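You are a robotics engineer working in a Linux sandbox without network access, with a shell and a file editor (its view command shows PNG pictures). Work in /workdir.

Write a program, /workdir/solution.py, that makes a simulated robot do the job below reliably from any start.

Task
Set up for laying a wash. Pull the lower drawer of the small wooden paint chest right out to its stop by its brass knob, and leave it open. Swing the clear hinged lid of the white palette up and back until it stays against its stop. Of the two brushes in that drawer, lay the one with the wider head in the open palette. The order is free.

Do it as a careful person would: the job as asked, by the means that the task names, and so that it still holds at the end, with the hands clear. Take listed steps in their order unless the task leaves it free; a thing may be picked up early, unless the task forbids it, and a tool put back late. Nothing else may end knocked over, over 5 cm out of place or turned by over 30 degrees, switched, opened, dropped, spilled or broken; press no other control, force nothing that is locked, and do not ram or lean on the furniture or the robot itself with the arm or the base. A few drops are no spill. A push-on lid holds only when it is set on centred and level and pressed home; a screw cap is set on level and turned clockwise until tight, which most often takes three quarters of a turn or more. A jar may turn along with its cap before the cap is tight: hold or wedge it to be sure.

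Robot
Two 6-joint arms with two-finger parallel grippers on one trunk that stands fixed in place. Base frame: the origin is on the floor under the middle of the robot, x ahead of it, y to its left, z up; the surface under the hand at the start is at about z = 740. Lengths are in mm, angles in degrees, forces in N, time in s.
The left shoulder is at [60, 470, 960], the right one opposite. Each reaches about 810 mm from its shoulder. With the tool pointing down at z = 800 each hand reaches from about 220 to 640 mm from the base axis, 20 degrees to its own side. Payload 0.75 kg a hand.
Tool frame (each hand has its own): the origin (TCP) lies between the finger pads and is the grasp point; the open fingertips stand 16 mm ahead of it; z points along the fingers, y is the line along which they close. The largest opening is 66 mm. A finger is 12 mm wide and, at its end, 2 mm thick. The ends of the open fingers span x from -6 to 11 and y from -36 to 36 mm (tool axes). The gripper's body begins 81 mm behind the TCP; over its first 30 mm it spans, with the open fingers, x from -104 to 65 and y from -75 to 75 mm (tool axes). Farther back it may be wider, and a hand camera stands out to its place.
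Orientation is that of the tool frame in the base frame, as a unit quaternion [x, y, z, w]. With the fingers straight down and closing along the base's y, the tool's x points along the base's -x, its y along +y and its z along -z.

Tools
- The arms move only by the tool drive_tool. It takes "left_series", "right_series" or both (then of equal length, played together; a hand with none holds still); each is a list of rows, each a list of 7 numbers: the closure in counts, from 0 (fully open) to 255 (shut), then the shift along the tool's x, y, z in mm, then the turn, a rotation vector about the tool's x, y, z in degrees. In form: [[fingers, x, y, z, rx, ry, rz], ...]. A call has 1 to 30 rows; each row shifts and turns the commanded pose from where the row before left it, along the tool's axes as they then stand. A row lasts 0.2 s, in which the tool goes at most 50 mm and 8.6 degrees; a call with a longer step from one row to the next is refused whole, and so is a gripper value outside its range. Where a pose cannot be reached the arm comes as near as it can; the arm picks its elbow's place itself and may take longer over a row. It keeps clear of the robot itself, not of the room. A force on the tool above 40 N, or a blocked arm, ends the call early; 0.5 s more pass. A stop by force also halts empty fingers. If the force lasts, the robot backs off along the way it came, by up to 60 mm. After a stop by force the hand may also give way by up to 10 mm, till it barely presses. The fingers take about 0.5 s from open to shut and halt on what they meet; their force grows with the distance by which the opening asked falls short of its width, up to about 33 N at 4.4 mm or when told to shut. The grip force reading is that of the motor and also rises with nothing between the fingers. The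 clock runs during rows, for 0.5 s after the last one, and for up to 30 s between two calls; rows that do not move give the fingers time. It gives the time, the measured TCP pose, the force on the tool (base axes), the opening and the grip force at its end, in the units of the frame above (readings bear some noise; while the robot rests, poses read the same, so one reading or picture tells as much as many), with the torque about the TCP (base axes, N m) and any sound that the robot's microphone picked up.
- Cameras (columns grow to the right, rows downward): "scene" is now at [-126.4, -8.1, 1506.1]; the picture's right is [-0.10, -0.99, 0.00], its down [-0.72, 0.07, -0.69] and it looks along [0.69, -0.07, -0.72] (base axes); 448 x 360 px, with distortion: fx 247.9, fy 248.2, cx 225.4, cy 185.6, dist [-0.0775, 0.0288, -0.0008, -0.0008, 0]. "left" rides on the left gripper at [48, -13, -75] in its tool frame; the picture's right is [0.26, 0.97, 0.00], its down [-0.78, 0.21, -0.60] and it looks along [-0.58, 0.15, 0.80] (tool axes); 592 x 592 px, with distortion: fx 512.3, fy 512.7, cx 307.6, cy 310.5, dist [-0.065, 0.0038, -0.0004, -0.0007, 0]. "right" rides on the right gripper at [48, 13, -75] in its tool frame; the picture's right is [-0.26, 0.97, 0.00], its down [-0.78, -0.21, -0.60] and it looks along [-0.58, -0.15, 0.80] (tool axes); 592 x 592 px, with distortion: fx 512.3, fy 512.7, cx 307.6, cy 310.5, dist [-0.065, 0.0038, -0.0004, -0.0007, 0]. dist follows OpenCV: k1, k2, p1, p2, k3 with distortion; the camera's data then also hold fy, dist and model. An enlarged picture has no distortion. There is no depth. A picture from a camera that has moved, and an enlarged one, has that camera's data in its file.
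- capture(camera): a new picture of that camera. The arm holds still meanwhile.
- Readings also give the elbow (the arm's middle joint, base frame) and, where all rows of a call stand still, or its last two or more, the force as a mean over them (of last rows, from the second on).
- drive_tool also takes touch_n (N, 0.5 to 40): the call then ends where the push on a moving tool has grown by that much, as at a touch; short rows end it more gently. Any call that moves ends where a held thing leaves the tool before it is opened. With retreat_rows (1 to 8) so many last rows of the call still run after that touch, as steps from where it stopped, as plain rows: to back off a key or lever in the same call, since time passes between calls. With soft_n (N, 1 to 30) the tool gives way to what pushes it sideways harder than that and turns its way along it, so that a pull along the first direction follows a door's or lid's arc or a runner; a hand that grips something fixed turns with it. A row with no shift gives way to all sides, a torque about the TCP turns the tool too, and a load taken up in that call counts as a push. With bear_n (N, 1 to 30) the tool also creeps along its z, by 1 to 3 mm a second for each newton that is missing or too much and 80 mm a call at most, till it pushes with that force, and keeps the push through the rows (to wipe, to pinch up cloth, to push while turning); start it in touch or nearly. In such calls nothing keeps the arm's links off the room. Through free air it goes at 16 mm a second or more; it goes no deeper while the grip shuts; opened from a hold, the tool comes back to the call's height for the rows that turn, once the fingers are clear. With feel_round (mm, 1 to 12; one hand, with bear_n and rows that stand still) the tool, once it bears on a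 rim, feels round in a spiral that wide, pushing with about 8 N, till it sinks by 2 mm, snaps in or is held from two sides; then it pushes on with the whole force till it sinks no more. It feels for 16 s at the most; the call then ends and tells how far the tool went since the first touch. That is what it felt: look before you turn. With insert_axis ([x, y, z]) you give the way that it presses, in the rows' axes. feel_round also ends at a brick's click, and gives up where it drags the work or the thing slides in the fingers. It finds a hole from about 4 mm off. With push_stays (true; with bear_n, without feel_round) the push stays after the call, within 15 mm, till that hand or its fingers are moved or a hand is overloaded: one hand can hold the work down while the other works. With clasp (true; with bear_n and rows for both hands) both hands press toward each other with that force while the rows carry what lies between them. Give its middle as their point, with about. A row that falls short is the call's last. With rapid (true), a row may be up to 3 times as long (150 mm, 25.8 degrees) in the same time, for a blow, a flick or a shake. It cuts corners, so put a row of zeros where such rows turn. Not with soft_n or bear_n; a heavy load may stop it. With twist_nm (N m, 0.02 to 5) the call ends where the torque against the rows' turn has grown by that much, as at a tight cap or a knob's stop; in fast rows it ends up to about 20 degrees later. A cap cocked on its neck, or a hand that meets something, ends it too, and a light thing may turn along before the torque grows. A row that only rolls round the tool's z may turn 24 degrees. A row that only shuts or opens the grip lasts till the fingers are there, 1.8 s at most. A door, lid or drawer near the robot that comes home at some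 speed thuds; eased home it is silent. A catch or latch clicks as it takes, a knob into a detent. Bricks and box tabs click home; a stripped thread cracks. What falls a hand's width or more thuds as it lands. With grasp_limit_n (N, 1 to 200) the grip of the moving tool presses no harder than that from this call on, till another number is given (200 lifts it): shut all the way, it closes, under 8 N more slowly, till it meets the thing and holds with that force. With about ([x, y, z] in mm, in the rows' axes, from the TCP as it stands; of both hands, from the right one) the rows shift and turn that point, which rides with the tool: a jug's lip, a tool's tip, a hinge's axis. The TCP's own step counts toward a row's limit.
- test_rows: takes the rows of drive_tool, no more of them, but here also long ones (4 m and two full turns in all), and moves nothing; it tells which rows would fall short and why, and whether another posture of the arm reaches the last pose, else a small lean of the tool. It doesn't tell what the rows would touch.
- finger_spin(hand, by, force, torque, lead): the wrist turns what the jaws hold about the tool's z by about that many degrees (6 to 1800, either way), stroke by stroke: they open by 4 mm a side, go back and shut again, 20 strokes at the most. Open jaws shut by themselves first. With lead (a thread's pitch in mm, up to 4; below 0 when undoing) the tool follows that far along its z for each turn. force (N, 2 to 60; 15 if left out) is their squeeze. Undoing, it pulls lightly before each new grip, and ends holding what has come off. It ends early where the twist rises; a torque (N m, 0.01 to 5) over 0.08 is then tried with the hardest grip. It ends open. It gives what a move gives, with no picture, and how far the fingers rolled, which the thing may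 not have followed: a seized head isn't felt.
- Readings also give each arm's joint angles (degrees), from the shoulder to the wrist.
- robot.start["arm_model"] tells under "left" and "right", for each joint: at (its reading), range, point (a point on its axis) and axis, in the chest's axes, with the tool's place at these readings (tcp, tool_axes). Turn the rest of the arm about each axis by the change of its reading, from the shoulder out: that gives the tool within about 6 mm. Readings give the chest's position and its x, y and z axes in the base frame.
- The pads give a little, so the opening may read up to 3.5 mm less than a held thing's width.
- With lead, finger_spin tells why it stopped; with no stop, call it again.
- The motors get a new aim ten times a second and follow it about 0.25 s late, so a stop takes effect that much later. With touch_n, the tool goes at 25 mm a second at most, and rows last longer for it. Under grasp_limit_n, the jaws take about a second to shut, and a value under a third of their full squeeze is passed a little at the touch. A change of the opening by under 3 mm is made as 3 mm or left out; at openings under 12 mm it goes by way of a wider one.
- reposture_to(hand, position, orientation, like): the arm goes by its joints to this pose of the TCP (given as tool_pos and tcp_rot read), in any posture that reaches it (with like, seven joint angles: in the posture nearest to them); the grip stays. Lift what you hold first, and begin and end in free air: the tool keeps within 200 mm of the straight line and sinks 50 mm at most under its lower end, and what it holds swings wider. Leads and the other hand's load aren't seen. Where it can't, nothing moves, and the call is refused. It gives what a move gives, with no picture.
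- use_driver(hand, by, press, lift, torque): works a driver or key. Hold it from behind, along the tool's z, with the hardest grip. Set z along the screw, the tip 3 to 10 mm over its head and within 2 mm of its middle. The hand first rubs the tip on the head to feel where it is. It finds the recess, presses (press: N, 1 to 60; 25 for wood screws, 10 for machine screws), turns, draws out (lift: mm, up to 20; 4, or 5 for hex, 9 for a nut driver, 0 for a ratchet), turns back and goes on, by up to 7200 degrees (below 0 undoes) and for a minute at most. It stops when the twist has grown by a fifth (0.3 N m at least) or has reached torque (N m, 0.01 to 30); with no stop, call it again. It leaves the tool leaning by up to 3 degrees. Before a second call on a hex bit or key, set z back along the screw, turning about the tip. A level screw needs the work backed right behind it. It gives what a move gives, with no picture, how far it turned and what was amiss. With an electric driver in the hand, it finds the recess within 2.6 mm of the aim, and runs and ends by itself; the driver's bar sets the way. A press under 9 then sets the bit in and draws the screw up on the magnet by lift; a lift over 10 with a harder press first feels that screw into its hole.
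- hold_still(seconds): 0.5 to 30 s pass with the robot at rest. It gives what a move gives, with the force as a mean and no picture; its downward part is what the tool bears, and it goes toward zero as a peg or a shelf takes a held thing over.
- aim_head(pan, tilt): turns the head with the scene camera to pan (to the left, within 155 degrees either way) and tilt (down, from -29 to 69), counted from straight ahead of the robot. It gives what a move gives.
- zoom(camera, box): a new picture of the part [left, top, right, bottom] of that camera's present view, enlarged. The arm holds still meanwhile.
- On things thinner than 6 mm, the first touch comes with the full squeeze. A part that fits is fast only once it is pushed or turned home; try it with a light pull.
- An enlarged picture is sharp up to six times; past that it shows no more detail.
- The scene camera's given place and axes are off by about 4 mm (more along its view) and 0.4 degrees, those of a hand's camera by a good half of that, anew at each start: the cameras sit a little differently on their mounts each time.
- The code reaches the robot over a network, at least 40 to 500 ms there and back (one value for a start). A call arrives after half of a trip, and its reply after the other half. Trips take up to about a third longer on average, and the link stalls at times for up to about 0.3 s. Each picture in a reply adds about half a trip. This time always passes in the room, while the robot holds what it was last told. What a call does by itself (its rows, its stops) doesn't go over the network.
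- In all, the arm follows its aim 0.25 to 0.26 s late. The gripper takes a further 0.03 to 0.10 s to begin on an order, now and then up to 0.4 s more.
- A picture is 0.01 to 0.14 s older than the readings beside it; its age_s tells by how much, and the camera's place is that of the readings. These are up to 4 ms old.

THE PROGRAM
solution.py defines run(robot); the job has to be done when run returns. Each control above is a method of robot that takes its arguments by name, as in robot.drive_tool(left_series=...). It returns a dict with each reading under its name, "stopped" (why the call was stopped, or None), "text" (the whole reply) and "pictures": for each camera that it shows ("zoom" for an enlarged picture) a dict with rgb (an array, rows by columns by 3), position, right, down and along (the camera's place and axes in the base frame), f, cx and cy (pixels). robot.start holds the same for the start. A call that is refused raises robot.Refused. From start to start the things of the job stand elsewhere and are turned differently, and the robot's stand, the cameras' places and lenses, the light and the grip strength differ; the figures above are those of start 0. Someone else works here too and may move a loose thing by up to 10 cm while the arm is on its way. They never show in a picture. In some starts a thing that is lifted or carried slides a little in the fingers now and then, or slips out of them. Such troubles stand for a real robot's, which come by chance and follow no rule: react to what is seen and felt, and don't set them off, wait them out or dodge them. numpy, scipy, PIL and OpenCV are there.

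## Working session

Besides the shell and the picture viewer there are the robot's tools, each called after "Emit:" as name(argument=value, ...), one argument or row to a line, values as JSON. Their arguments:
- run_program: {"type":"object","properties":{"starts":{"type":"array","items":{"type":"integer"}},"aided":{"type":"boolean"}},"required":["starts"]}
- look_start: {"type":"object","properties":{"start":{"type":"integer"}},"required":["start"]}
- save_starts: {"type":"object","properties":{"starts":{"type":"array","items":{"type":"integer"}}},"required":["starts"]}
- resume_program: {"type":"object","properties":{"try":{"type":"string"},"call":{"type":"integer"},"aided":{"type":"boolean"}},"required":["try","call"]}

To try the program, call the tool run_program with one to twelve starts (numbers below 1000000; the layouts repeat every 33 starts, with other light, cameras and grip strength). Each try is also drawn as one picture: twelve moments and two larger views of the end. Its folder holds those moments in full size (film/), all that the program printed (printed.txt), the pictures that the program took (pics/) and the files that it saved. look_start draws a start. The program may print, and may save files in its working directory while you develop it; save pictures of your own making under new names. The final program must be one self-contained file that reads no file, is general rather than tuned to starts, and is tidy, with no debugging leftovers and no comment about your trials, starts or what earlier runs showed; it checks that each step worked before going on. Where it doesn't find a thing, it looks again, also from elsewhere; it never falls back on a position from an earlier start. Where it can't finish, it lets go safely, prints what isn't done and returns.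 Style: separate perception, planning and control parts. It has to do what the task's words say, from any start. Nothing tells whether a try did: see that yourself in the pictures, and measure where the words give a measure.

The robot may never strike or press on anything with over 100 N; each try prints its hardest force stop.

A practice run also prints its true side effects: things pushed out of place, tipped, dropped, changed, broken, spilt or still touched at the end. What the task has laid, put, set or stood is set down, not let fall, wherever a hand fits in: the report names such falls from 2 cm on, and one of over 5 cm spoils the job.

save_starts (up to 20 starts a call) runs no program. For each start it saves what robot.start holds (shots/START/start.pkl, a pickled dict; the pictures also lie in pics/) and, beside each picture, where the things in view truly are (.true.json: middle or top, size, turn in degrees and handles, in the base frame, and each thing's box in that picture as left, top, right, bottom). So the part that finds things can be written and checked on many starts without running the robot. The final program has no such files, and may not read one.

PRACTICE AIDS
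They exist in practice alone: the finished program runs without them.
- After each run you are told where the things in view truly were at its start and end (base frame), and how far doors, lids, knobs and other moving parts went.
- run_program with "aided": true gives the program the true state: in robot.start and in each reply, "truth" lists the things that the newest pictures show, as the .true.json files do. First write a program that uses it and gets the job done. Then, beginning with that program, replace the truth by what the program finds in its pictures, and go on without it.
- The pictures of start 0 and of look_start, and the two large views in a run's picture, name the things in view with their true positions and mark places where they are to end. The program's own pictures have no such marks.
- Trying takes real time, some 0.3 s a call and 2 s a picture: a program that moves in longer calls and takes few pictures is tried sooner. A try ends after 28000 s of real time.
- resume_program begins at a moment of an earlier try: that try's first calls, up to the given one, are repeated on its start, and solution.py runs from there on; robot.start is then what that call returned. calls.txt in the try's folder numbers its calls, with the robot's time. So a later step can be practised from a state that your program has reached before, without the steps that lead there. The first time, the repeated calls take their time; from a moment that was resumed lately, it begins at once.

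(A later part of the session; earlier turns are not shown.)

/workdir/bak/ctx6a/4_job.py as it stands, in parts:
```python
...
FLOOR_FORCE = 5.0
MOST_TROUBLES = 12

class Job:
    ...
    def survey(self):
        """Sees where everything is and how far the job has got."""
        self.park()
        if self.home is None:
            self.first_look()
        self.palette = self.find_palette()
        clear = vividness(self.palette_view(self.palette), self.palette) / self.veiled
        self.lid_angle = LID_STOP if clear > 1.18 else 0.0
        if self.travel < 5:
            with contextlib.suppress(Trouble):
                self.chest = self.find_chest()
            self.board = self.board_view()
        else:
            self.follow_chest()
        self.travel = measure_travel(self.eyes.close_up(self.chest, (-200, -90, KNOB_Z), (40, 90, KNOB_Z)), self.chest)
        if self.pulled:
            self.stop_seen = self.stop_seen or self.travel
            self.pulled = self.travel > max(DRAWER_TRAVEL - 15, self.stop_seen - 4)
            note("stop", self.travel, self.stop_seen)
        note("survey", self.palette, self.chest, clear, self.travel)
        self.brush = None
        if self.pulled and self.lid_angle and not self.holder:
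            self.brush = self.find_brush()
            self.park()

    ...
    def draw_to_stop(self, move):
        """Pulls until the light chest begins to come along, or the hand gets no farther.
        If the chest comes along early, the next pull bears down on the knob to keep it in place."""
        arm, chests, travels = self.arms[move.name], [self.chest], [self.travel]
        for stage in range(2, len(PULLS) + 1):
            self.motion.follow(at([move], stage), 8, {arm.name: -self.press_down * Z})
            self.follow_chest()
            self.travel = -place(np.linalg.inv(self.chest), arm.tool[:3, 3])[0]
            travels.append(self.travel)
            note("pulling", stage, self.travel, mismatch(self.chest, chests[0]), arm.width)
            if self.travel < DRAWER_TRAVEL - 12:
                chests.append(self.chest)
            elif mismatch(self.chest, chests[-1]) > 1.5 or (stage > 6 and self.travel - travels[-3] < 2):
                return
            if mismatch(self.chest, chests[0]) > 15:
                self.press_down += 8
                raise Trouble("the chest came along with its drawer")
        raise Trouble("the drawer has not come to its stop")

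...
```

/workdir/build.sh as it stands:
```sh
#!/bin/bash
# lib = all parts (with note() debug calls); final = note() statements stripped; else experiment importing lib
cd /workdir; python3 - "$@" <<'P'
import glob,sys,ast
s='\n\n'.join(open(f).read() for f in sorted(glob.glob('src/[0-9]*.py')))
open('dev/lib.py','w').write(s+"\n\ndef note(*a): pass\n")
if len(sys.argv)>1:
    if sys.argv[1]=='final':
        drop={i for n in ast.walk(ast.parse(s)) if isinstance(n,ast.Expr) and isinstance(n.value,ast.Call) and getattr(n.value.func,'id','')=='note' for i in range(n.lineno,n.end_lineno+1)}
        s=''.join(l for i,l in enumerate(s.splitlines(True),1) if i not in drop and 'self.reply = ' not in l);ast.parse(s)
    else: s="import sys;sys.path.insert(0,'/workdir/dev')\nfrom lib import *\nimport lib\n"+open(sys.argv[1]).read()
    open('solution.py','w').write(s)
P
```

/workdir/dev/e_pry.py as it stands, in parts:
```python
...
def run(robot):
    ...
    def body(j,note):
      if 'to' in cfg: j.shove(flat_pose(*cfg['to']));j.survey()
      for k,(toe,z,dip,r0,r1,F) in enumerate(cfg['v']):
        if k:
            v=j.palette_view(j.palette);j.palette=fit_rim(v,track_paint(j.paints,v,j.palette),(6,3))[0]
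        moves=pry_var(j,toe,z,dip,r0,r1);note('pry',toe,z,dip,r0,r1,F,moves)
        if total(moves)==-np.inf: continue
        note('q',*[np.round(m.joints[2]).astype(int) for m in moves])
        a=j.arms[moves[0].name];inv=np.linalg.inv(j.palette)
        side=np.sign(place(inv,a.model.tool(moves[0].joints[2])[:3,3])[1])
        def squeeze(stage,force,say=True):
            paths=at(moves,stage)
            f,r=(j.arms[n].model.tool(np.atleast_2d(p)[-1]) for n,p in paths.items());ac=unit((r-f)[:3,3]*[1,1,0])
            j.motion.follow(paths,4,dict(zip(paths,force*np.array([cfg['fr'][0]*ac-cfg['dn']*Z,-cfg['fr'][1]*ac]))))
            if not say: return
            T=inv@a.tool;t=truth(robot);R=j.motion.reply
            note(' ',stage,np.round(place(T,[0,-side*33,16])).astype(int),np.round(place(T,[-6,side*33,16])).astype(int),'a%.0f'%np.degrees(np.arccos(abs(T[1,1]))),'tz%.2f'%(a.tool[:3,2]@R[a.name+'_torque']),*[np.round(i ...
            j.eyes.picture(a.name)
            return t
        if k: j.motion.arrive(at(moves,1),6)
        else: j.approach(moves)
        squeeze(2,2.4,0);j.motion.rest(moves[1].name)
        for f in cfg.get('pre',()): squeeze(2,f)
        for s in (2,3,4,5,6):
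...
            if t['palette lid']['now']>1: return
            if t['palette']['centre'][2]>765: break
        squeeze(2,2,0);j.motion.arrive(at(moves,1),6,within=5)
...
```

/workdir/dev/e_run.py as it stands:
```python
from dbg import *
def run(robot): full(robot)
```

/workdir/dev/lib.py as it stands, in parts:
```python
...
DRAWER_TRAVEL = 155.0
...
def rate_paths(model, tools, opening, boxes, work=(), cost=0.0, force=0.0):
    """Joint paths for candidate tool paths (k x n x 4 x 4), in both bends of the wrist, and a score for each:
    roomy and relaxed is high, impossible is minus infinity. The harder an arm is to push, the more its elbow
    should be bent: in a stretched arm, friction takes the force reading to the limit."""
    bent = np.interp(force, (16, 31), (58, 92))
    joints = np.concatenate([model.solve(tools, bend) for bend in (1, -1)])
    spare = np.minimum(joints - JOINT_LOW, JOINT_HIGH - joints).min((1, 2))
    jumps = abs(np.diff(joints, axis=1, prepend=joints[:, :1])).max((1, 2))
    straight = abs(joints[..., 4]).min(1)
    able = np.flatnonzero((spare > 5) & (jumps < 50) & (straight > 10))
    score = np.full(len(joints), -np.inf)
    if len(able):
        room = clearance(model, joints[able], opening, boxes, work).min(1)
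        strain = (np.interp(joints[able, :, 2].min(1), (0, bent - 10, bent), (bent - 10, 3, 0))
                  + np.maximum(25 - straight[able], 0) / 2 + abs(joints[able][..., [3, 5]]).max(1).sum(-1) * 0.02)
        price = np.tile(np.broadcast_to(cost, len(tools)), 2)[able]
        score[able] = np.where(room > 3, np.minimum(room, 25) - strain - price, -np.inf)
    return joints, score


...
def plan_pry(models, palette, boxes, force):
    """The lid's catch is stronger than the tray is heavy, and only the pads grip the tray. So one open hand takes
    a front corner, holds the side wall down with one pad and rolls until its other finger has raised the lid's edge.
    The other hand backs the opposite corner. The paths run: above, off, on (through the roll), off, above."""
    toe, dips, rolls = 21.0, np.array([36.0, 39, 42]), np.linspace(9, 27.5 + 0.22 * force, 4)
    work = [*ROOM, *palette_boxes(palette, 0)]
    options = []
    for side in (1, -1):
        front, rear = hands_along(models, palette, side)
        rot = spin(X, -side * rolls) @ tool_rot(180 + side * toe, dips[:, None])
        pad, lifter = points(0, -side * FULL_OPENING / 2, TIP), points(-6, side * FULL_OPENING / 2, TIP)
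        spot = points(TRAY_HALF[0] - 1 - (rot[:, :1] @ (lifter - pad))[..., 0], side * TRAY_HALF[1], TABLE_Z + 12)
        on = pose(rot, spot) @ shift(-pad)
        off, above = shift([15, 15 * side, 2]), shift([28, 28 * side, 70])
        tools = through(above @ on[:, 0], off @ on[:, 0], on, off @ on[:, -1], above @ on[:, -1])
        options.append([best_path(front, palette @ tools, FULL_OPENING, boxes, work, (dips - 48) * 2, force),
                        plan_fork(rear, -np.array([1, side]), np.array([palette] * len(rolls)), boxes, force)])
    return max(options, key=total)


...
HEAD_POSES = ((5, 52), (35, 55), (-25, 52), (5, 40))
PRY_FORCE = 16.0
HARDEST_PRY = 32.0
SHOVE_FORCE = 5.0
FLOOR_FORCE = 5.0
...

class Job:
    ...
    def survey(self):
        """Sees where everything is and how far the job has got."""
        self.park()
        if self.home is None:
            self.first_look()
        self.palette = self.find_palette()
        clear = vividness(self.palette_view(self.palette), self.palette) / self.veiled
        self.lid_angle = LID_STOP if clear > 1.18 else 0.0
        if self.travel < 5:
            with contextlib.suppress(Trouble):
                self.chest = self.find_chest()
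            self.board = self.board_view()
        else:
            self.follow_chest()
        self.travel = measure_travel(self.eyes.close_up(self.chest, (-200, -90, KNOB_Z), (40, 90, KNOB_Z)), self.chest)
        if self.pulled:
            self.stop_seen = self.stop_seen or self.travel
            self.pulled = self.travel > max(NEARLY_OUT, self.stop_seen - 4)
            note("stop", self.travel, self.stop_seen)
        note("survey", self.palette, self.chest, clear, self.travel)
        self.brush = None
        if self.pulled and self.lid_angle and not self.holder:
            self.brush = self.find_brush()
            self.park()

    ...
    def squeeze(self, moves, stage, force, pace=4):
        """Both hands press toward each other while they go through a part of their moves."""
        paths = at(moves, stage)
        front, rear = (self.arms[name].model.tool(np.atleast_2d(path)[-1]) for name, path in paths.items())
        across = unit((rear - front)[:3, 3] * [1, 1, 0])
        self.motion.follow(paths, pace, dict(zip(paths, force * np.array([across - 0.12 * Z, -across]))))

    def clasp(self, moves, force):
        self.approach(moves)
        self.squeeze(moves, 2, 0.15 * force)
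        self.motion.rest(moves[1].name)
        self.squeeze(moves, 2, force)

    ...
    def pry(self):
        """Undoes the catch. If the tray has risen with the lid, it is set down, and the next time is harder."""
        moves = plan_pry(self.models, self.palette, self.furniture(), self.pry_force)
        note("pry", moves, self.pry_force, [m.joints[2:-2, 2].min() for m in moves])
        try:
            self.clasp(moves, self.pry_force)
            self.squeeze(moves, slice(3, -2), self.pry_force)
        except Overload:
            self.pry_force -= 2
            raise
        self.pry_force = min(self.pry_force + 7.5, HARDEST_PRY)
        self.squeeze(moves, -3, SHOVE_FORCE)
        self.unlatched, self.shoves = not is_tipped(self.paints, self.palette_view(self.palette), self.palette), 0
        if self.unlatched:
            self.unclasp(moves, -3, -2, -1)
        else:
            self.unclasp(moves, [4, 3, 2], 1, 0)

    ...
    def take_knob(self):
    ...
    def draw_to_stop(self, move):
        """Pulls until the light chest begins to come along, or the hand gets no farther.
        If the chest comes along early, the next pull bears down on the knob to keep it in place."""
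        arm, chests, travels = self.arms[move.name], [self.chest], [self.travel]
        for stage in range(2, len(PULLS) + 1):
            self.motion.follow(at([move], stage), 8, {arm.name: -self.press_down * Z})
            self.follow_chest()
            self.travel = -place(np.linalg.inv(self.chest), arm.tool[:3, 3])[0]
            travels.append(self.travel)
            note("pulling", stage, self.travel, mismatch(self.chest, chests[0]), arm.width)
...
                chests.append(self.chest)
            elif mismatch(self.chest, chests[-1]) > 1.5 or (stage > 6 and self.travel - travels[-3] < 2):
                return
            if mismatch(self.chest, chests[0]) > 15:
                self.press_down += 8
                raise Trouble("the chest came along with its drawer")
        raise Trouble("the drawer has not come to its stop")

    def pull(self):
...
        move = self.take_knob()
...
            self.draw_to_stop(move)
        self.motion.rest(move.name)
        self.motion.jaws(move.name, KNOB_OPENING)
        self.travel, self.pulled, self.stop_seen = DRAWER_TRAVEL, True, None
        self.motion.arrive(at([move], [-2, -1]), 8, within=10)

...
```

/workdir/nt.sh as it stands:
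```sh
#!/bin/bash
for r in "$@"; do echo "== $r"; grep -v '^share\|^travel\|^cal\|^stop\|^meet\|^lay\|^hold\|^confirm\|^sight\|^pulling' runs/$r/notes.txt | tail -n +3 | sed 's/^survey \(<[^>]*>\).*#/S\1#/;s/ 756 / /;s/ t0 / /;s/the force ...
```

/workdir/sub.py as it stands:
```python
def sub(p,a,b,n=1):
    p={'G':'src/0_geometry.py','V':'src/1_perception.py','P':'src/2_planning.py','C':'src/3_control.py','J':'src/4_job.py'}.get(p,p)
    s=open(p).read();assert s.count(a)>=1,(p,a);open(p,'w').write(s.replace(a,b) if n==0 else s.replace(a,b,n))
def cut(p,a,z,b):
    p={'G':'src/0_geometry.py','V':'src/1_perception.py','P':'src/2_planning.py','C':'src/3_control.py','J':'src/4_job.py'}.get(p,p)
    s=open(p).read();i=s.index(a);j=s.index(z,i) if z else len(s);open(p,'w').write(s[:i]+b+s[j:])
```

```bash
cd /workdir; python3 - <<'E'
from sub import *
sub('J','''        move = self.take_knob()
        self.draw_to_stop(move)
''','''        """A drawer that was already out, and tears its knob from the fingers, is at its stop too."""
        move = self.take_knob()
        with contextlib.suppress(Slip) if self.travel > NEARLY_OUT else contextlib.nullcontext():
            self.draw_to_stop(move)
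''')
sub('J','max(DRAWER_TRAVEL - 15, self.stop_seen - 4)','max(NEARLY_OUT, self.stop_seen - 4)')
sub('J','if self.travel < DRAWER_TRAVEL - 12:','if self.travel < NEARLY_OUT:')
sub('J','MOST_TROUBLES = 12','NEARLY_OUT = DRAWER_TRAVEL - 15\nMOST_TROUBLES = 20')
sub('dev/e_pry.py',"force*np.array([ac-0.12*Z,-ac])","force*np.array([cfg['fr'][0]*ac-cfg['dn']*Z,-cfg['fr'][1]*ac])")
sub('dev/e_pry.py',"t=squeeze(s,F)","t=squeeze(s,F*cfg['ramp'][s-2])")
E
./build.sh dev/e_pry.py; echo '{"pkl":"059_start63/job32.pkl","fr":[1.1,0.9],"dn":0.05,"ramp":[0.6,0.85,1,1,1],"v":[[21,752.5,42,9,34,32]]}' > dev/e_pry.json
```

```text
(no output)
```

Emit:
resume_program(
  try="runs/059_start63",
  call=155,
  aided=true,
)

```text
start 63: the program ran to its end; ended at 502 s after 25 calls; force stops 0; side effects: palette was pushed out of place; palette is still touched; palette lid is still touched; lower drawer was not taken as far as it goes; picture: runs/063_start63/film.png
truly, at the start (base frame, mm): lower paint drawer middle [784.0, -241.0, 769.0], slid to 0.0 (shut 0.0, open 155.0); palette lid middle [411.0, 72.0, 784.0], turned to -0.0 degrees (shut 0.0, open 109.0); palette middle [408.0, 72.0, 756.0], turned 3.0 degrees
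truly, at the end (base frame, mm): lower paint drawer middle [784.0, -241.0, 769.0], slid to 0.0 (shut 0.0, open 155.0); palette lid middle [394.0, 80.0, 793.0], turned to 3.1 degrees (shut 0.0, open 109.0); palette middle [394.0, 79.0, 759.0], turned 46.0 degrees; upper paint drawer middle [784.0, -241.0, 835.0], slid to 0.0 (shut 0.0, open 155.0); test board middle [805.0, -237.0, 890.0], turned -175.0 degrees; sponge middle [780.0, 370.0, 756.0]; paint chest middle [817.0, -238.0, 814.0], turned -175.0 degrees
truly, parts that move: lower paint drawer slides from 0 (shut) to 155 (open) mm: 0 at the start, 0 to 0 on the way, 0 at the end; palette lid turns from 0 (shut) to 109 (open) degrees: -0 at the start, -0 to 3.1 on the way, 3.1 at the end; upper paint drawer slides from 0 (shut) to 155 (open) mm: 0 at the start, 0 to 0 on the way, 0 at the end
```

```bash
cd /workdir; grep -v '^confirm\|^share\|^travel' runs/063_start63/notes.txt
```

```text
pry 21 752.5 42 9 34 32 [l19 r23] 
q [11 40 111 -120 -63 24] [40 40 89 27 39 -62] 
  2 [83 155 752] [102 93 766] a22 tz-0.12 [10 16 6] [-17 -13 0] 757.0 0.00 
  3 [73 159 751] [94 98 768] a24 tz-0.92 [14 16 2] [-14 -20 -1] 758.0 0.10 
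  4 [69 162 750] [91 103 771] a26 tz-1.56 [16 19 4] [-9 -23 1] 760.0 0.20 
  5 [72 160 749] [91 104 780] a32 tz-0.40 [13 19 3] [-9 -24 0] 759.0 3.1 
```

```bash
cd /workdir; python3 - <<'E'
from sub import *
sub('J','np.array([across - 0.12 * Z, -across])','np.array([1.1 * across - 0.05 * Z, -0.9 * across])')
sub('J','''            self.clasp(moves, self.pry_force)
            self.squeeze(moves, slice(3, -2), self.pry_force)
''','''            self.clasp(moves, 0.6 * self.pry_force)
            self.squeeze(moves, 3, 0.9 * self.pry_force)
            self.squeeze(moves, 4, self.pry_force)
            self.squeeze(moves, 5, self.pry_force)
''')
sub('J','self.pry_force -= 2','self.pry_force -= 3')
sub('J','self.pry_force + 7.5','self.pry_force + 8')
sub('J','self.squeeze(moves, -3, SHOVE_FORCE)','self.squeeze(moves, 5, SHOVE_FORCE)')
sub('J','PRY_FORCE = 16.0\nHARDEST_PRY = 32.0','PRY_FORCE = 20.0\nHARDEST_PRY = 38.0')
sub('P','np.interp(force, (16, 31), (58, 92))','np.interp(force, (20, 36), (58, 90))')
sub('P','27.5 + 0.22 * force','26.5 + 0.22 * force')
E
./build.sh dev/e_run.py; sed -n '262,272p' runs/062_start44/calls.txt; ls runs/062_start44/*.pkl; grep -A6 '^pick' runs/062_start44/notes.txt | cut -c1-100
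```

```text
262 701.1 s drive_tool
263 703.3 s drive_tool
264 705.5 s drive_tool
265 709.2 s drive_tool
266 710.6 s drive_tool
267 715.3 s drive_tool
268 721.2 s drive_tool
269 723.4 s drive_tool
270 725.6 s drive_tool
271 730.5 s drive_tool
272 736.1 s drive_tool
runs/062_start44/job128.pkl
runs/062_start44/job166.pkl
runs/062_start44/job17.pkl
runs/062_start44/job213.pkl
runs/062_start44/job250.pkl
runs/062_start44/job278.pkl
runs/062_start44/job318.pkl
runs/062_start44/job58.pkl
runs/062_start44/job95.pkl
pick r-7 -3.5 
floor [0.98 -0.34 1.7] 
hold right 9.4 
hold right 9.4 
meet r23 l22 
TROUBLE stopped in row 4 (right hand): the force on the tool passed its limit  <move_brush hand_over
share 0.93 <501 184 y-75.7> <500 184 y-75.6> 
```

Emit:
run_program(
  starts=[63,100,101,102,103,104,106,108,109,110,111,112],
  aided=true,
)

```text
start 63: the program ran to its end; ended at 2155 s after 760 calls; force stops 6, the hardest at 40 N; side effects: none; picture: runs/064_start63/film.png
truly, at the start (base frame, mm): lower paint drawer middle [784.0, -241.0, 769.0], slid to 0.0 (shut 0.0, open 155.0); palette lid middle [411.0, 72.0, 784.0], turned to -0.0 degrees (shut 0.0, open 109.0); palette middle [408.0, 72.0, 756.0], turned 3.0 degrees
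truly, at the end (base frame, mm): lower paint drawer middle [615.0, -257.0, 769.0], slid to 152.8 (shut 0.0, open 155.0); palette lid middle [205.0, 57.0, 853.0], turned to 109.0 degrees (shut 0.0, open 109.0); wide wash brush middle [382.0, 43.0, 752.0], turned -59.0 degrees; palette middle [385.0, 60.0, 756.0], turned 1.0 degrees
truly, parts that move: lower paint drawer slides from 0 (shut) to 155 (open) mm: 0 at the start, 0 to 155 on the way, 152.8 at the end; palette lid turns from 0 (shut) to 109 (open) degrees: -0 at the start, -0 to 109 on the way, 109 at the end; upper paint drawer slides from 0 (shut) to 155 (open) mm: 0 at the start, 0 to 0 on the way, 0 at the end; dryer switch slides from 0 (shut) to 12 (open) mm: 0 at the start, 0 to 0 on the way, 0 at the end; bucket handle turns from -36 (shut) to 100 (open) degrees: -36 at the start, -36 to -36 on the way, -36 at the end
Trouble: stopped in row 18 (left hand): the force on the tool passed its limit at 40 N (the readings are from after the stop); the commanded pose is now the measured one
Trouble: stopped in row 15 (right hand): the force on the tool passed its limit at 40 N (the readings are from after the stop); the commanded pose is now the measured one
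Trouble: stopped in row 15 (right hand): the force on the tool passed its limit at 40 N (the readings are from after the stop); the commanded pose is now the measured one
Trouble: stopped in row 9 (right hand): the force on the tool passed its limit at 40 N (the readings are from after the stop); the commanded pose is now the measured one
Trouble: stopped in row 14 (right hand): the force on the tool passed its limit at 40 N (the readings are from after the stop); the commanded pose is now the measured one
Trouble: stopped in row 8 (left hand): the arm was blocked (hand on something outside); the commanded pose is now the measured one
Trouble: stopped in row 8 (left hand): the arm was blocked (hand on something outside); the commanded pose is now the measured one
Trouble: stopped in row 23 (right hand): the force on the tool passed its limit at 40 N (the readings are from after the stop); the commanded pose is now the measured one
Trouble: stopped in row 13 (right hand): the held thing left the tool; the commanded pose is now the measured one
Trouble: the chest came along with its drawer
Done.

start 100: the program ran to its end; ended at 854 s after 322 calls; force stops 0; side effects: none; picture: runs/064_start100/film.png
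truly, at the start (base frame, mm): lower paint drawer middle [734.0, -291.0, 769.0], slid to 0.0 (shut 0.0, open 155.0); palette lid middle [421.0, 100.0, 784.0], turned to -0.0 degrees (shut 0.0, open 109.0); palette middle [419.0, 103.0, 756.0], turned -55.0 degrees
truly, at the end (base frame, mm): lower paint drawer middle [578.0, -304.0, 769.0], slid to 154.6 (shut 0.0, open 155.0); palette lid middle [342.0, 265.0, 853.0], turned to 109.0 degrees (shut 0.0, open 109.0); wide wash brush middle [414.0, 72.0, 754.0], turned 26.0 degrees; palette middle [419.0, 102.0, 756.0], turned -65.0 degrees
truly, parts that move: lower paint drawer slides from 0 (shut) to 155 (open) mm: 0 at the start, 0 to 155 on the way, 154.6 at the end; palette lid turns from 0 (shut) to 109 (open) degrees: -0 at the start, -0 to 109 on the way, 109 at the end; upper paint drawer slides from 0 (shut) to 155 (open) mm: 0 at the start, 0 to 0 on the way, 0 at the end
Trouble: stopped in row 8 (right hand): the held thing left the tool; the commanded pose is now the measured one
Done.

start 101: the program ran to its end; ended at 710 s after 283 calls; force stops 0; side effects: none; picture: runs/064_start101/film.png
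truly, at the start (base frame, mm): lower paint drawer middle [785.0, -240.0, 769.0], slid to 0.0 (shut 0.0, open 155.0); palette lid middle [386.0, 111.0, 784.0], turned to -0.0 degrees (shut 0.0, open 109.0); palette middle [389.0, 111.0, 756.0], turned -172.0 degrees
truly, at the end (base frame, mm): lower paint drawer middle [628.0, -256.0, 769.0], slid to 154.7 (shut 0.0, open 155.0); palette lid middle [556.0, 172.0, 853.0], turned to 109.0 degrees (shut 0.0, open 109.0); wide wash brush middle [387.0, 122.0, 750.0], turned 126.0 degrees; palette middle [387.0, 108.0, 756.0], turned -159.0 degrees
truly, parts that move: lower paint drawer slides from 0 (shut) to 155 (open) mm: 0 at the start, 0 to 155 on the way, 154.7 at the end; palette lid turns from 0 (shut) to 109 (open) degrees: -0 at the start, -0 to 109 on the way, 109 at the end; upper paint drawer slides from 0 (shut) to 155 (open) mm: 0 at the start, 0 to 0 on the way, 0 at the end
Done.

start 102: the program ran to its end; ended at 806 s after 309 calls; force stops 0; side effects: none; picture: runs/064_start102/film.png
truly, at the start (base frame, mm): lower paint drawer middle [734.0, -241.0, 769.0], slid to 0.0 (shut 0.0, open 155.0); palette lid middle [391.0, 177.0, 784.0], turned to -0.0 degrees (shut 0.0, open 109.0); palette middle [392.0, 180.0, 756.0], turned -113.0 degrees
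truly, at the end (base frame, mm): lower paint drawer middle [576.0, -258.0, 769.0], slid to 155.0 (shut 0.0, open 155.0); palette lid middle [497.0, 333.0, 853.0], turned to 109.0 degrees (shut 0.0, open 109.0); wide wash brush middle [388.0, 198.0, 750.0], turned 144.0 degrees; palette middle [395.0, 184.0, 756.0], turned -124.0 degrees
truly, parts that move: lower paint drawer slides from 0 (shut) to 155 (open) mm: 0 at the start, 0 to 155 on the way, 155 at the end; palette lid turns from 0 (shut) to 109 (open) degrees: -0 at the start, -0 to 109 on the way, 109 at the end; upper paint drawer slides from 0 (shut) to 155 (open) mm: 0 at the start, 0 to 0 on the way, 0 at the end; easel frame turns from 0 (shut) to 7 (open) degrees: 0 at the start, 0 to 0 on the way, 0 at the end
Done.

start 103: the program ran to its end; ended at 780 s after 268 calls; force stops 0; side effects: none; picture: runs/064_start103/film.png
truly, at the start (base frame, mm): lower paint drawer middle [784.0, -291.0, 769.0], slid to 0.0 (shut 0.0, open 155.0); palette lid middle [336.0, 19.0, 784.0], turned to -0.0 degrees (shut 0.0, open 109.0); palette middle [339.0, 19.0, 756.0], turned -178.0 degrees
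truly, at the end (base frame, mm): lower paint drawer middle [627.0, -305.0, 769.0], slid to 153.9 (shut 0.0, open 155.0); palette lid middle [533.0, 91.0, 853.0], turned to 109.0 degrees (shut 0.0, open 109.0); wide wash brush middle [358.0, 41.0, 750.0], turned -97.0 degrees; palette middle [367.0, 20.0, 756.0], turned -157.0 degrees
truly, parts that move: lower paint drawer slides from 0 (shut) to 155 (open) mm: 0 at the start, 0 to 155 on the way, 153.9 at the end; palette lid turns from 0 (shut) to 109 (open) degrees: -0 at the start, -0 to 109 on the way, 109 at the end; upper paint drawer slides from 0 (shut) to 155 (open) mm: 0 at the start, 0 to 0 on the way, 0 at the end
Done.

start 104: the program ran to its end; ended at 805 s after 316 calls; force stops 0; side effects: none; picture: runs/064_start104/film.png
truly, at the start (base frame, mm): lower paint drawer middle [684.0, -241.0, 769.0], slid to 0.0 (shut 0.0, open 155.0); palette lid middle [397.0, 212.0, 784.0], turned to -0.0 degrees (shut 0.0, open 109.0); palette middle [396.0, 215.0, 756.0], turned -65.0 degrees
truly, at the end (base frame, mm): lower paint drawer middle [529.0, -254.0, 769.0], slid to 152.5 (shut 0.0, open 155.0); palette lid middle [342.0, 383.0, 853.0], turned to 109.0 degrees (shut 0.0, open 109.0); wide wash brush middle [390.0, 202.0, 751.0], turned 167.0 degrees; palette middle [398.0, 212.0, 756.0], turned -72.0 degrees
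truly, parts that move: lower paint drawer slides from 0 (shut) to 155 (open) mm: 0 at the start, 0 to 155 on the way, 152.5 at the end; palette lid turns from 0 (shut) to 109 (open) degrees: -0 at the start, -0 to 109 on the way, 109 at the end; upper paint drawer slides from 0 (shut) to 155 (open) mm: 0 at the start, 0 to 0 on the way, 0 at the end
Done.

start 106: the program ran to its end; ended at 2751 s after 903 calls; force stops 0; side effects: none; picture: runs/064_start106/film.png
truly, at the start (base frame, mm): lower paint drawer middle [784.0, -191.0, 769.0], slid to 0.0 (shut 0.0, open 155.0); palette lid middle [405.0, 184.0, 784.0], turned to -0.0 degrees (shut 0.0, open 109.0); palette middle [405.0, 181.0, 756.0], turned 90.0 degrees
truly, at the end (base frame, mm): lower paint drawer middle [627.0, -205.0, 769.0], slid to 154.2 (shut 0.0, open 155.0); palette lid middle [466.0, -4.0, 853.0], turned to 109.0 degrees (shut 0.0, open 109.0); wide wash brush middle [414.0, -419.0, 745.0], turned -45.0 degrees; palette middle [400.0, 164.0, 756.0], turned 111.0 degrees
truly, parts that move: lower paint drawer slides from 0 (shut) to 155 (open) mm: 0 at the start, 0 to 155 on the way, 154.2 at the end; palette lid turns from 0 (shut) to 109 (open) degrees: -0 at the start, -0 to 109 on the way, 109 at the end; upper paint drawer slides from 0 (shut) to 155 (open) mm: 0 at the start, 0 to 0 on the way, 0 at the end
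Trouble: a hand is held up on its way
Trouble: the brush is not between the fingers
Trouble: the brush is not between the fingers
Trouble: the brush is not between the fingers
Trouble: the brush is not between the fingers
Trouble: the brush is not between the fingers
Trouble: the brush is not between the fingers
Trouble: the brush is not between the fingers
Trouble: the brush is not between the fingers
Trouble: the brush is not between the fingers
Trouble: the brush is not between the fingers
Trouble: the brush is not between the fingers
Trouble: the brush is not between the fingers
Trouble: the brush is not between the fingers
Trouble: the brush is not between the fingers
Trouble: the brush is not between the fingers
Trouble: the brush is not between the fingers
Trouble: the brush is not between the fingers
Trouble: the brush is not between the fingers
Trouble: the brush is not between the fingers
Not done: the wide brush is not in the palette

start 108: the program ran to its end; ended at 799 s after 291 calls; force stops 0; side effects: none; picture: runs/064_start108/film.png
truly, at the start (base frame, mm): lower paint drawer middle [734.0, -241.0, 769.0], slid to 0.0 (shut 0.0, open 155.0); palette lid middle [404.0, 32.0, 784.0], turned to -0.0 degrees (shut 0.0, open 109.0); palette middle [405.0, 29.0, 756.0], turned 107.0 degrees
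truly, at the end (base frame, mm): lower paint drawer middle [578.0, -254.0, 769.0], slid to 153.4 (shut 0.0, open 155.0); palette lid middle [472.0, -89.0, 853.0], turned to 109.0 degrees (shut 0.0, open 109.0); wide wash brush middle [406.0, 90.0, 750.0], turned -121.0 degrees; palette middle [384.0, 69.0, 756.0], turned 119.0 degrees
truly, parts that move: lower paint drawer slides from 0 (shut) to 155 (open) mm: 0 at the start, 0 to 155 on the way, 153.4 at the end; palette lid turns from 0 (shut) to 109 (open) degrees: -0 at the start, -0 to 109 on the way, 109 at the end; upper paint drawer slides from 0 (shut) to 155 (open) mm: 0 at the start, 0 to 0 on the way, 0 at the end; easel frame turns from 0 (shut) to 7 (open) degrees: 0 at the start, 0 to 0 on the way, 0 at the end
Done.

start 109: the program ran to its end; ended at 713 s after 267 calls; force stops 0; side effects: none; picture: runs/064_start109/film.png
truly, at the start (base frame, mm): lower paint drawer middle [834.0, -241.0, 769.0], slid to 0.0 (shut 0.0, open 155.0); palette lid middle [451.0, -10.0, 784.0], turned to -0.0 degrees (shut 0.0, open 109.0); palette middle [450.0, -7.0, 756.0], turned -70.0 degrees
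truly, at the end (base frame, mm): lower paint drawer middle [677.0, -255.0, 769.0], slid to 154.9 (shut 0.0, open 155.0); palette lid middle [387.0, 180.0, 853.0], turned to 109.0 degrees (shut 0.0, open 109.0); wide wash brush middle [429.0, 5.0, 752.0], turned -131.0 degrees; palette middle [447.0, 10.0, 756.0], turned -71.0 degrees
truly, parts that move: lower paint drawer slides from 0 (shut) to 155 (open) mm: 0 at the start, 0 to 155 on the way, 154.9 at the end; palette lid turns from 0 (shut) to 109 (open) degrees: -0 at the start, -0 to 109 on the way, 109 at the end; upper paint drawer slides from 0 (shut) to 155 (open) mm: 0 at the start, 0 to 0 on the way, 0 at the end
Done.

start 110: the program ran to its end; ended at 799 s after 304 calls; force stops 0; side effects: none; picture: runs/064_start110/film.png
truly, at the start (base frame, mm): lower paint drawer middle [834.0, -241.0, 769.0], slid to 0.0 (shut 0.0, open 155.0); palette lid middle [508.0, 198.0, 784.0], turned to -0.0 degrees (shut 0.0, open 109.0); palette middle [508.0, 201.0, 756.0], turned -87.0 degrees
truly, at the end (base frame, mm): lower paint drawer middle [677.0, -256.0, 769.0], slid to 154.3 (shut 0.0, open 155.0); palette lid middle [466.0, 383.0, 853.0], turned to 109.0 degrees (shut 0.0, open 109.0); wide wash brush middle [466.0, 198.0, 751.0], turned 154.0 degrees; palette middle [475.0, 202.0, 756.0], turned -87.0 degrees
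truly, parts that move: lower paint drawer slides from 0 (shut) to 155 (open) mm: 0 at the start, 0 to 155 on the way, 154.3 at the end; palette lid turns from 0 (shut) to 109 (open) degrees: -0 at the start, -0 to 109 on the way, 109 at the end; upper paint drawer slides from 0 (shut) to 155 (open) mm: 0 at the start, 0 to 0 on the way, 0 at the end
Done.

start 111: the program ran to its end; ended at 663 s after 256 calls; force stops 0; side effects: none; picture: runs/064_start111/film.png
truly, at the start (base frame, mm): lower paint drawer middle [734.0, -291.0, 769.0], slid to 0.0 (shut 0.0, open 155.0); palette lid middle [394.0, 142.0, 784.0], turned to -0.0 degrees (shut 0.0, open 109.0); palette middle [397.0, 143.0, 756.0], turned -161.0 degrees
truly, at the end (base frame, mm): lower paint drawer middle [576.0, -306.0, 769.0], slid to 154.6 (shut 0.0, open 155.0); palette lid middle [566.0, 203.0, 853.0], turned to 109.0 degrees (shut 0.0, open 109.0); wide wash brush middle [398.0, 155.0, 752.0], turned 139.0 degrees; palette middle [397.0, 141.0, 756.0], turned -160.0 degrees
truly, parts that move: lower paint drawer slides from 0 (shut) to 155 (open) mm: 0 at the start, 0 to 155 on the way, 154.6 at the end; palette lid turns from 0 (shut) to 109 (open) degrees: -0 at the start, -0 to 109 on the way, 109 at the end; upper paint drawer slides from 0 (shut) to 155 (open) mm: 0 at the start, 0 to 0 on the way, 0 at the end
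Done.

start 112: the program ran to its end; ended at 816 s after 313 calls; force stops 0; side effects: none; picture: runs/064_start112/film.png
truly, at the start (base frame, mm): lower paint drawer middle [734.0, -191.0, 769.0], slid to 0.0 (shut 0.0, open 155.0); palette lid middle [390.0, 104.0, 784.0], turned to -0.0 degrees (shut 0.0, open 109.0); palette middle [387.0, 103.0, 756.0], turned 32.0 degrees
truly, at the end (base frame, mm): lower paint drawer middle [573.0, -206.0, 769.0], slid to 155.0 (shut 0.0, open 155.0); palette lid middle [218.0, 104.0, 853.0], turned to 109.0 degrees (shut 0.0, open 109.0); wide wash brush middle [372.0, 117.0, 750.0], turned -93.0 degrees; palette middle [396.0, 134.0, 756.0], turned 9.0 degrees
truly, parts that move: lower paint drawer slides from 0 (shut) to 155 (open) mm: 0 at the start, 0 to 155 on the way, 155 at the end; palette lid turns from 0 (shut) to 109 (open) degrees: -0 at the start, -0 to 109 on the way, 109 at the end; upper paint drawer slides from 0 (shut) to 155 (open) mm: 0 at the start, 0 to 0 on the way, 0 at the end; dryer switch slides from 0 (shut) to 12 (open) mm: 0 at the start, 0 to 0 on the way, 0 at the end; bucket handle turns from -36 (shut) to 100 (open) degrees: -36 at the start, -36 to -36 on the way, -36 at the end
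Done.
```

```bash
cd /workdir && ls && N=60 ./nt.sh 064_start106
```

```text
bak
build.sh
dev
last.py
mont.py
nt.sh
pics
runs
shots
solution.py
src
start0
sub.py
summ.py
v
== 064_start106
S<400 186 y89.3>#91 T[405 181 y90.0 lid -0.0 dr 0.0]
shove <400 151 y113.3> [l21 r0] 
miss 1.7 36.0 1.2 
TROUBLE a hand is held up on its way <unlatch shove clasp approach arrive> #99 
miss 35.2 20 
S<407 131 y91.1>#113 T[413 126 y91.0 lid -0.0 dr 0.0]
shove <407 131 y115.1> [l19 r12] 
S<402 127 y113.7>#147 T[408 123 y114.0 lid -0.0 dr 0.0]
pry [l21 r24] 20.0 [86.5 95.8] 
tilt 0.55 
S<399 130 y113.6>#183 T[405 126 y114.0 lid 2.6 dr 0.0]
shove <400 158 y111.3> [l23 r23] 
tilt 0.32 
S<398 157 y111.0>#214 T[404 152 y111.0 lid 2.6 dr 0.0]
swing [l31 r40] 
S<395 168 y111.1>#267 T[400 164 y111.0 lid 109.0 dr 0.0]
knob r26 [10.7 -2.7 0.71] 
S<394 168 y111.1>#307 T[400 164 y111.0 lid 109.0 dr 155.0]
brush 756.0 [<594 -168 y-86.0> 21.8] [<640 -174 y-84.0> 13.0] 
pick r7 6.5 
floor [0.78 -0.66 2.9] 
TROUBLE the brush is not between the fingers <move_brush hand_over check_hold> #339 
S<394 168 y111.1>#354 T[400 164 y111.0 lid 109.0 dr 154.2]
TROUBLE the brush is not between the fingers <move_brush hand_over check_hold> #369 
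S<394 168 y111.1>#384 T[400 164 y111.0 lid 109.0 dr 154.2]
TROUBLE the brush is not between the fingers <move_brush hand_over check_hold> #400 
S<394 168 y111.1>#415 T[400 164 y111.0 lid 109.0 dr 154.2]
TROUBLE the brush is not between the fingers <move_brush hand_over check_hold> #429 
S<394 168 y111.1>#444 T[400 164 y111.0 lid 109.0 dr 154.2]
TROUBLE the brush is not between the fingers <move_brush hand_over check_hold> #460 
S<394 168 y111.1>#475 T[400 164 y111.0 lid 109.0 dr 154.2]
TROUBLE the brush is not between the fingers <move_brush hand_over check_hold> #491 
S<394 168 y111.1>#506 T[400 164 y111.0 lid 109.0 dr 154.2]
TROUBLE the brush is not between the fingers <move_brush hand_over check_hold> #520 
S<394 168 y111.1>#535 T[400 164 y111.0 lid 109.0 dr 154.2]
TROUBLE the brush is not between the fingers <move_brush hand_over check_hold> #548 
S<394 168 y111.1>#563 T[400 164 y111.0 lid 109.0 dr 154.2]
TROUBLE the brush is not between the fingers <move_brush hand_over check_hold> #579 
S<394 168 y111.1>#594 T[400 164 y111.0 lid 109.0 dr 154.2]
TROUBLE the brush is not between the fingers <move_brush hand_over check_hold> #610 
S<394 168 y111.1>#625 T[400 164 y111.0 lid 109.0 dr 154.2]
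TROUBLE the brush is not between the fingers <move_brush hand_over check_hold> #638 
S<394 168 y111.1>#653 T[400 164 y111.0 lid 109.0 dr 154.2]
TROUBLE the brush is not between the fingers <move_brush hand_over check_hold> #669 
S<394 168 y111.1>#684 T[400 164 y111.0 lid 109.0 dr 154.2]
TROUBLE the brush is not between the fingers <move_brush hand_over check_hold> #700 
S<394 168 y111.1>#715 T[400 164 y111.0 lid 109.0 dr 154.2]
TROUBLE the brush is not between the fingers <move_brush hand_over check_hold> #729 
S<394 168 y111.1>#744 T[400 164 y111.0 lid 109.0 dr 154.2]
TROUBLE the brush is not between the fingers <move_brush hand_over check_hold> #758 
S<394 168 y111.1>#773 T[400 164 y111.0 lid 109.0 dr 154.2]
TROUBLE the brush is not between the fingers <move_brush hand_over check_hold> #785 
S<394 168 y111.1>#800 T[400 164 y111.0 lid 109.0 dr 154.2]
TROUBLE the brush is not between the fingers <move_brush hand_over check_hold> #814 
S<394 168 y111.1>#829 T[400 164 y111.0 lid 109.0 dr 154.2]
TROUBLE the brush is not between the fingers <move_brush hand_over check_hold> #844 
S<394 168 y111.1>#859 T[400 164 y111.0 lid 109.0 dr 154.2]
TROUBLE the brush is not between the fingers <move_brush hand_over check_hold> #873 
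S<394 168 y111.1>#888 T[400 164 y111.0 lid 109.0 dr 154.2]
down [-0.85 -0.65 1.0] T[400 164 y111.0 lid 109.0 dr 154.2]
```

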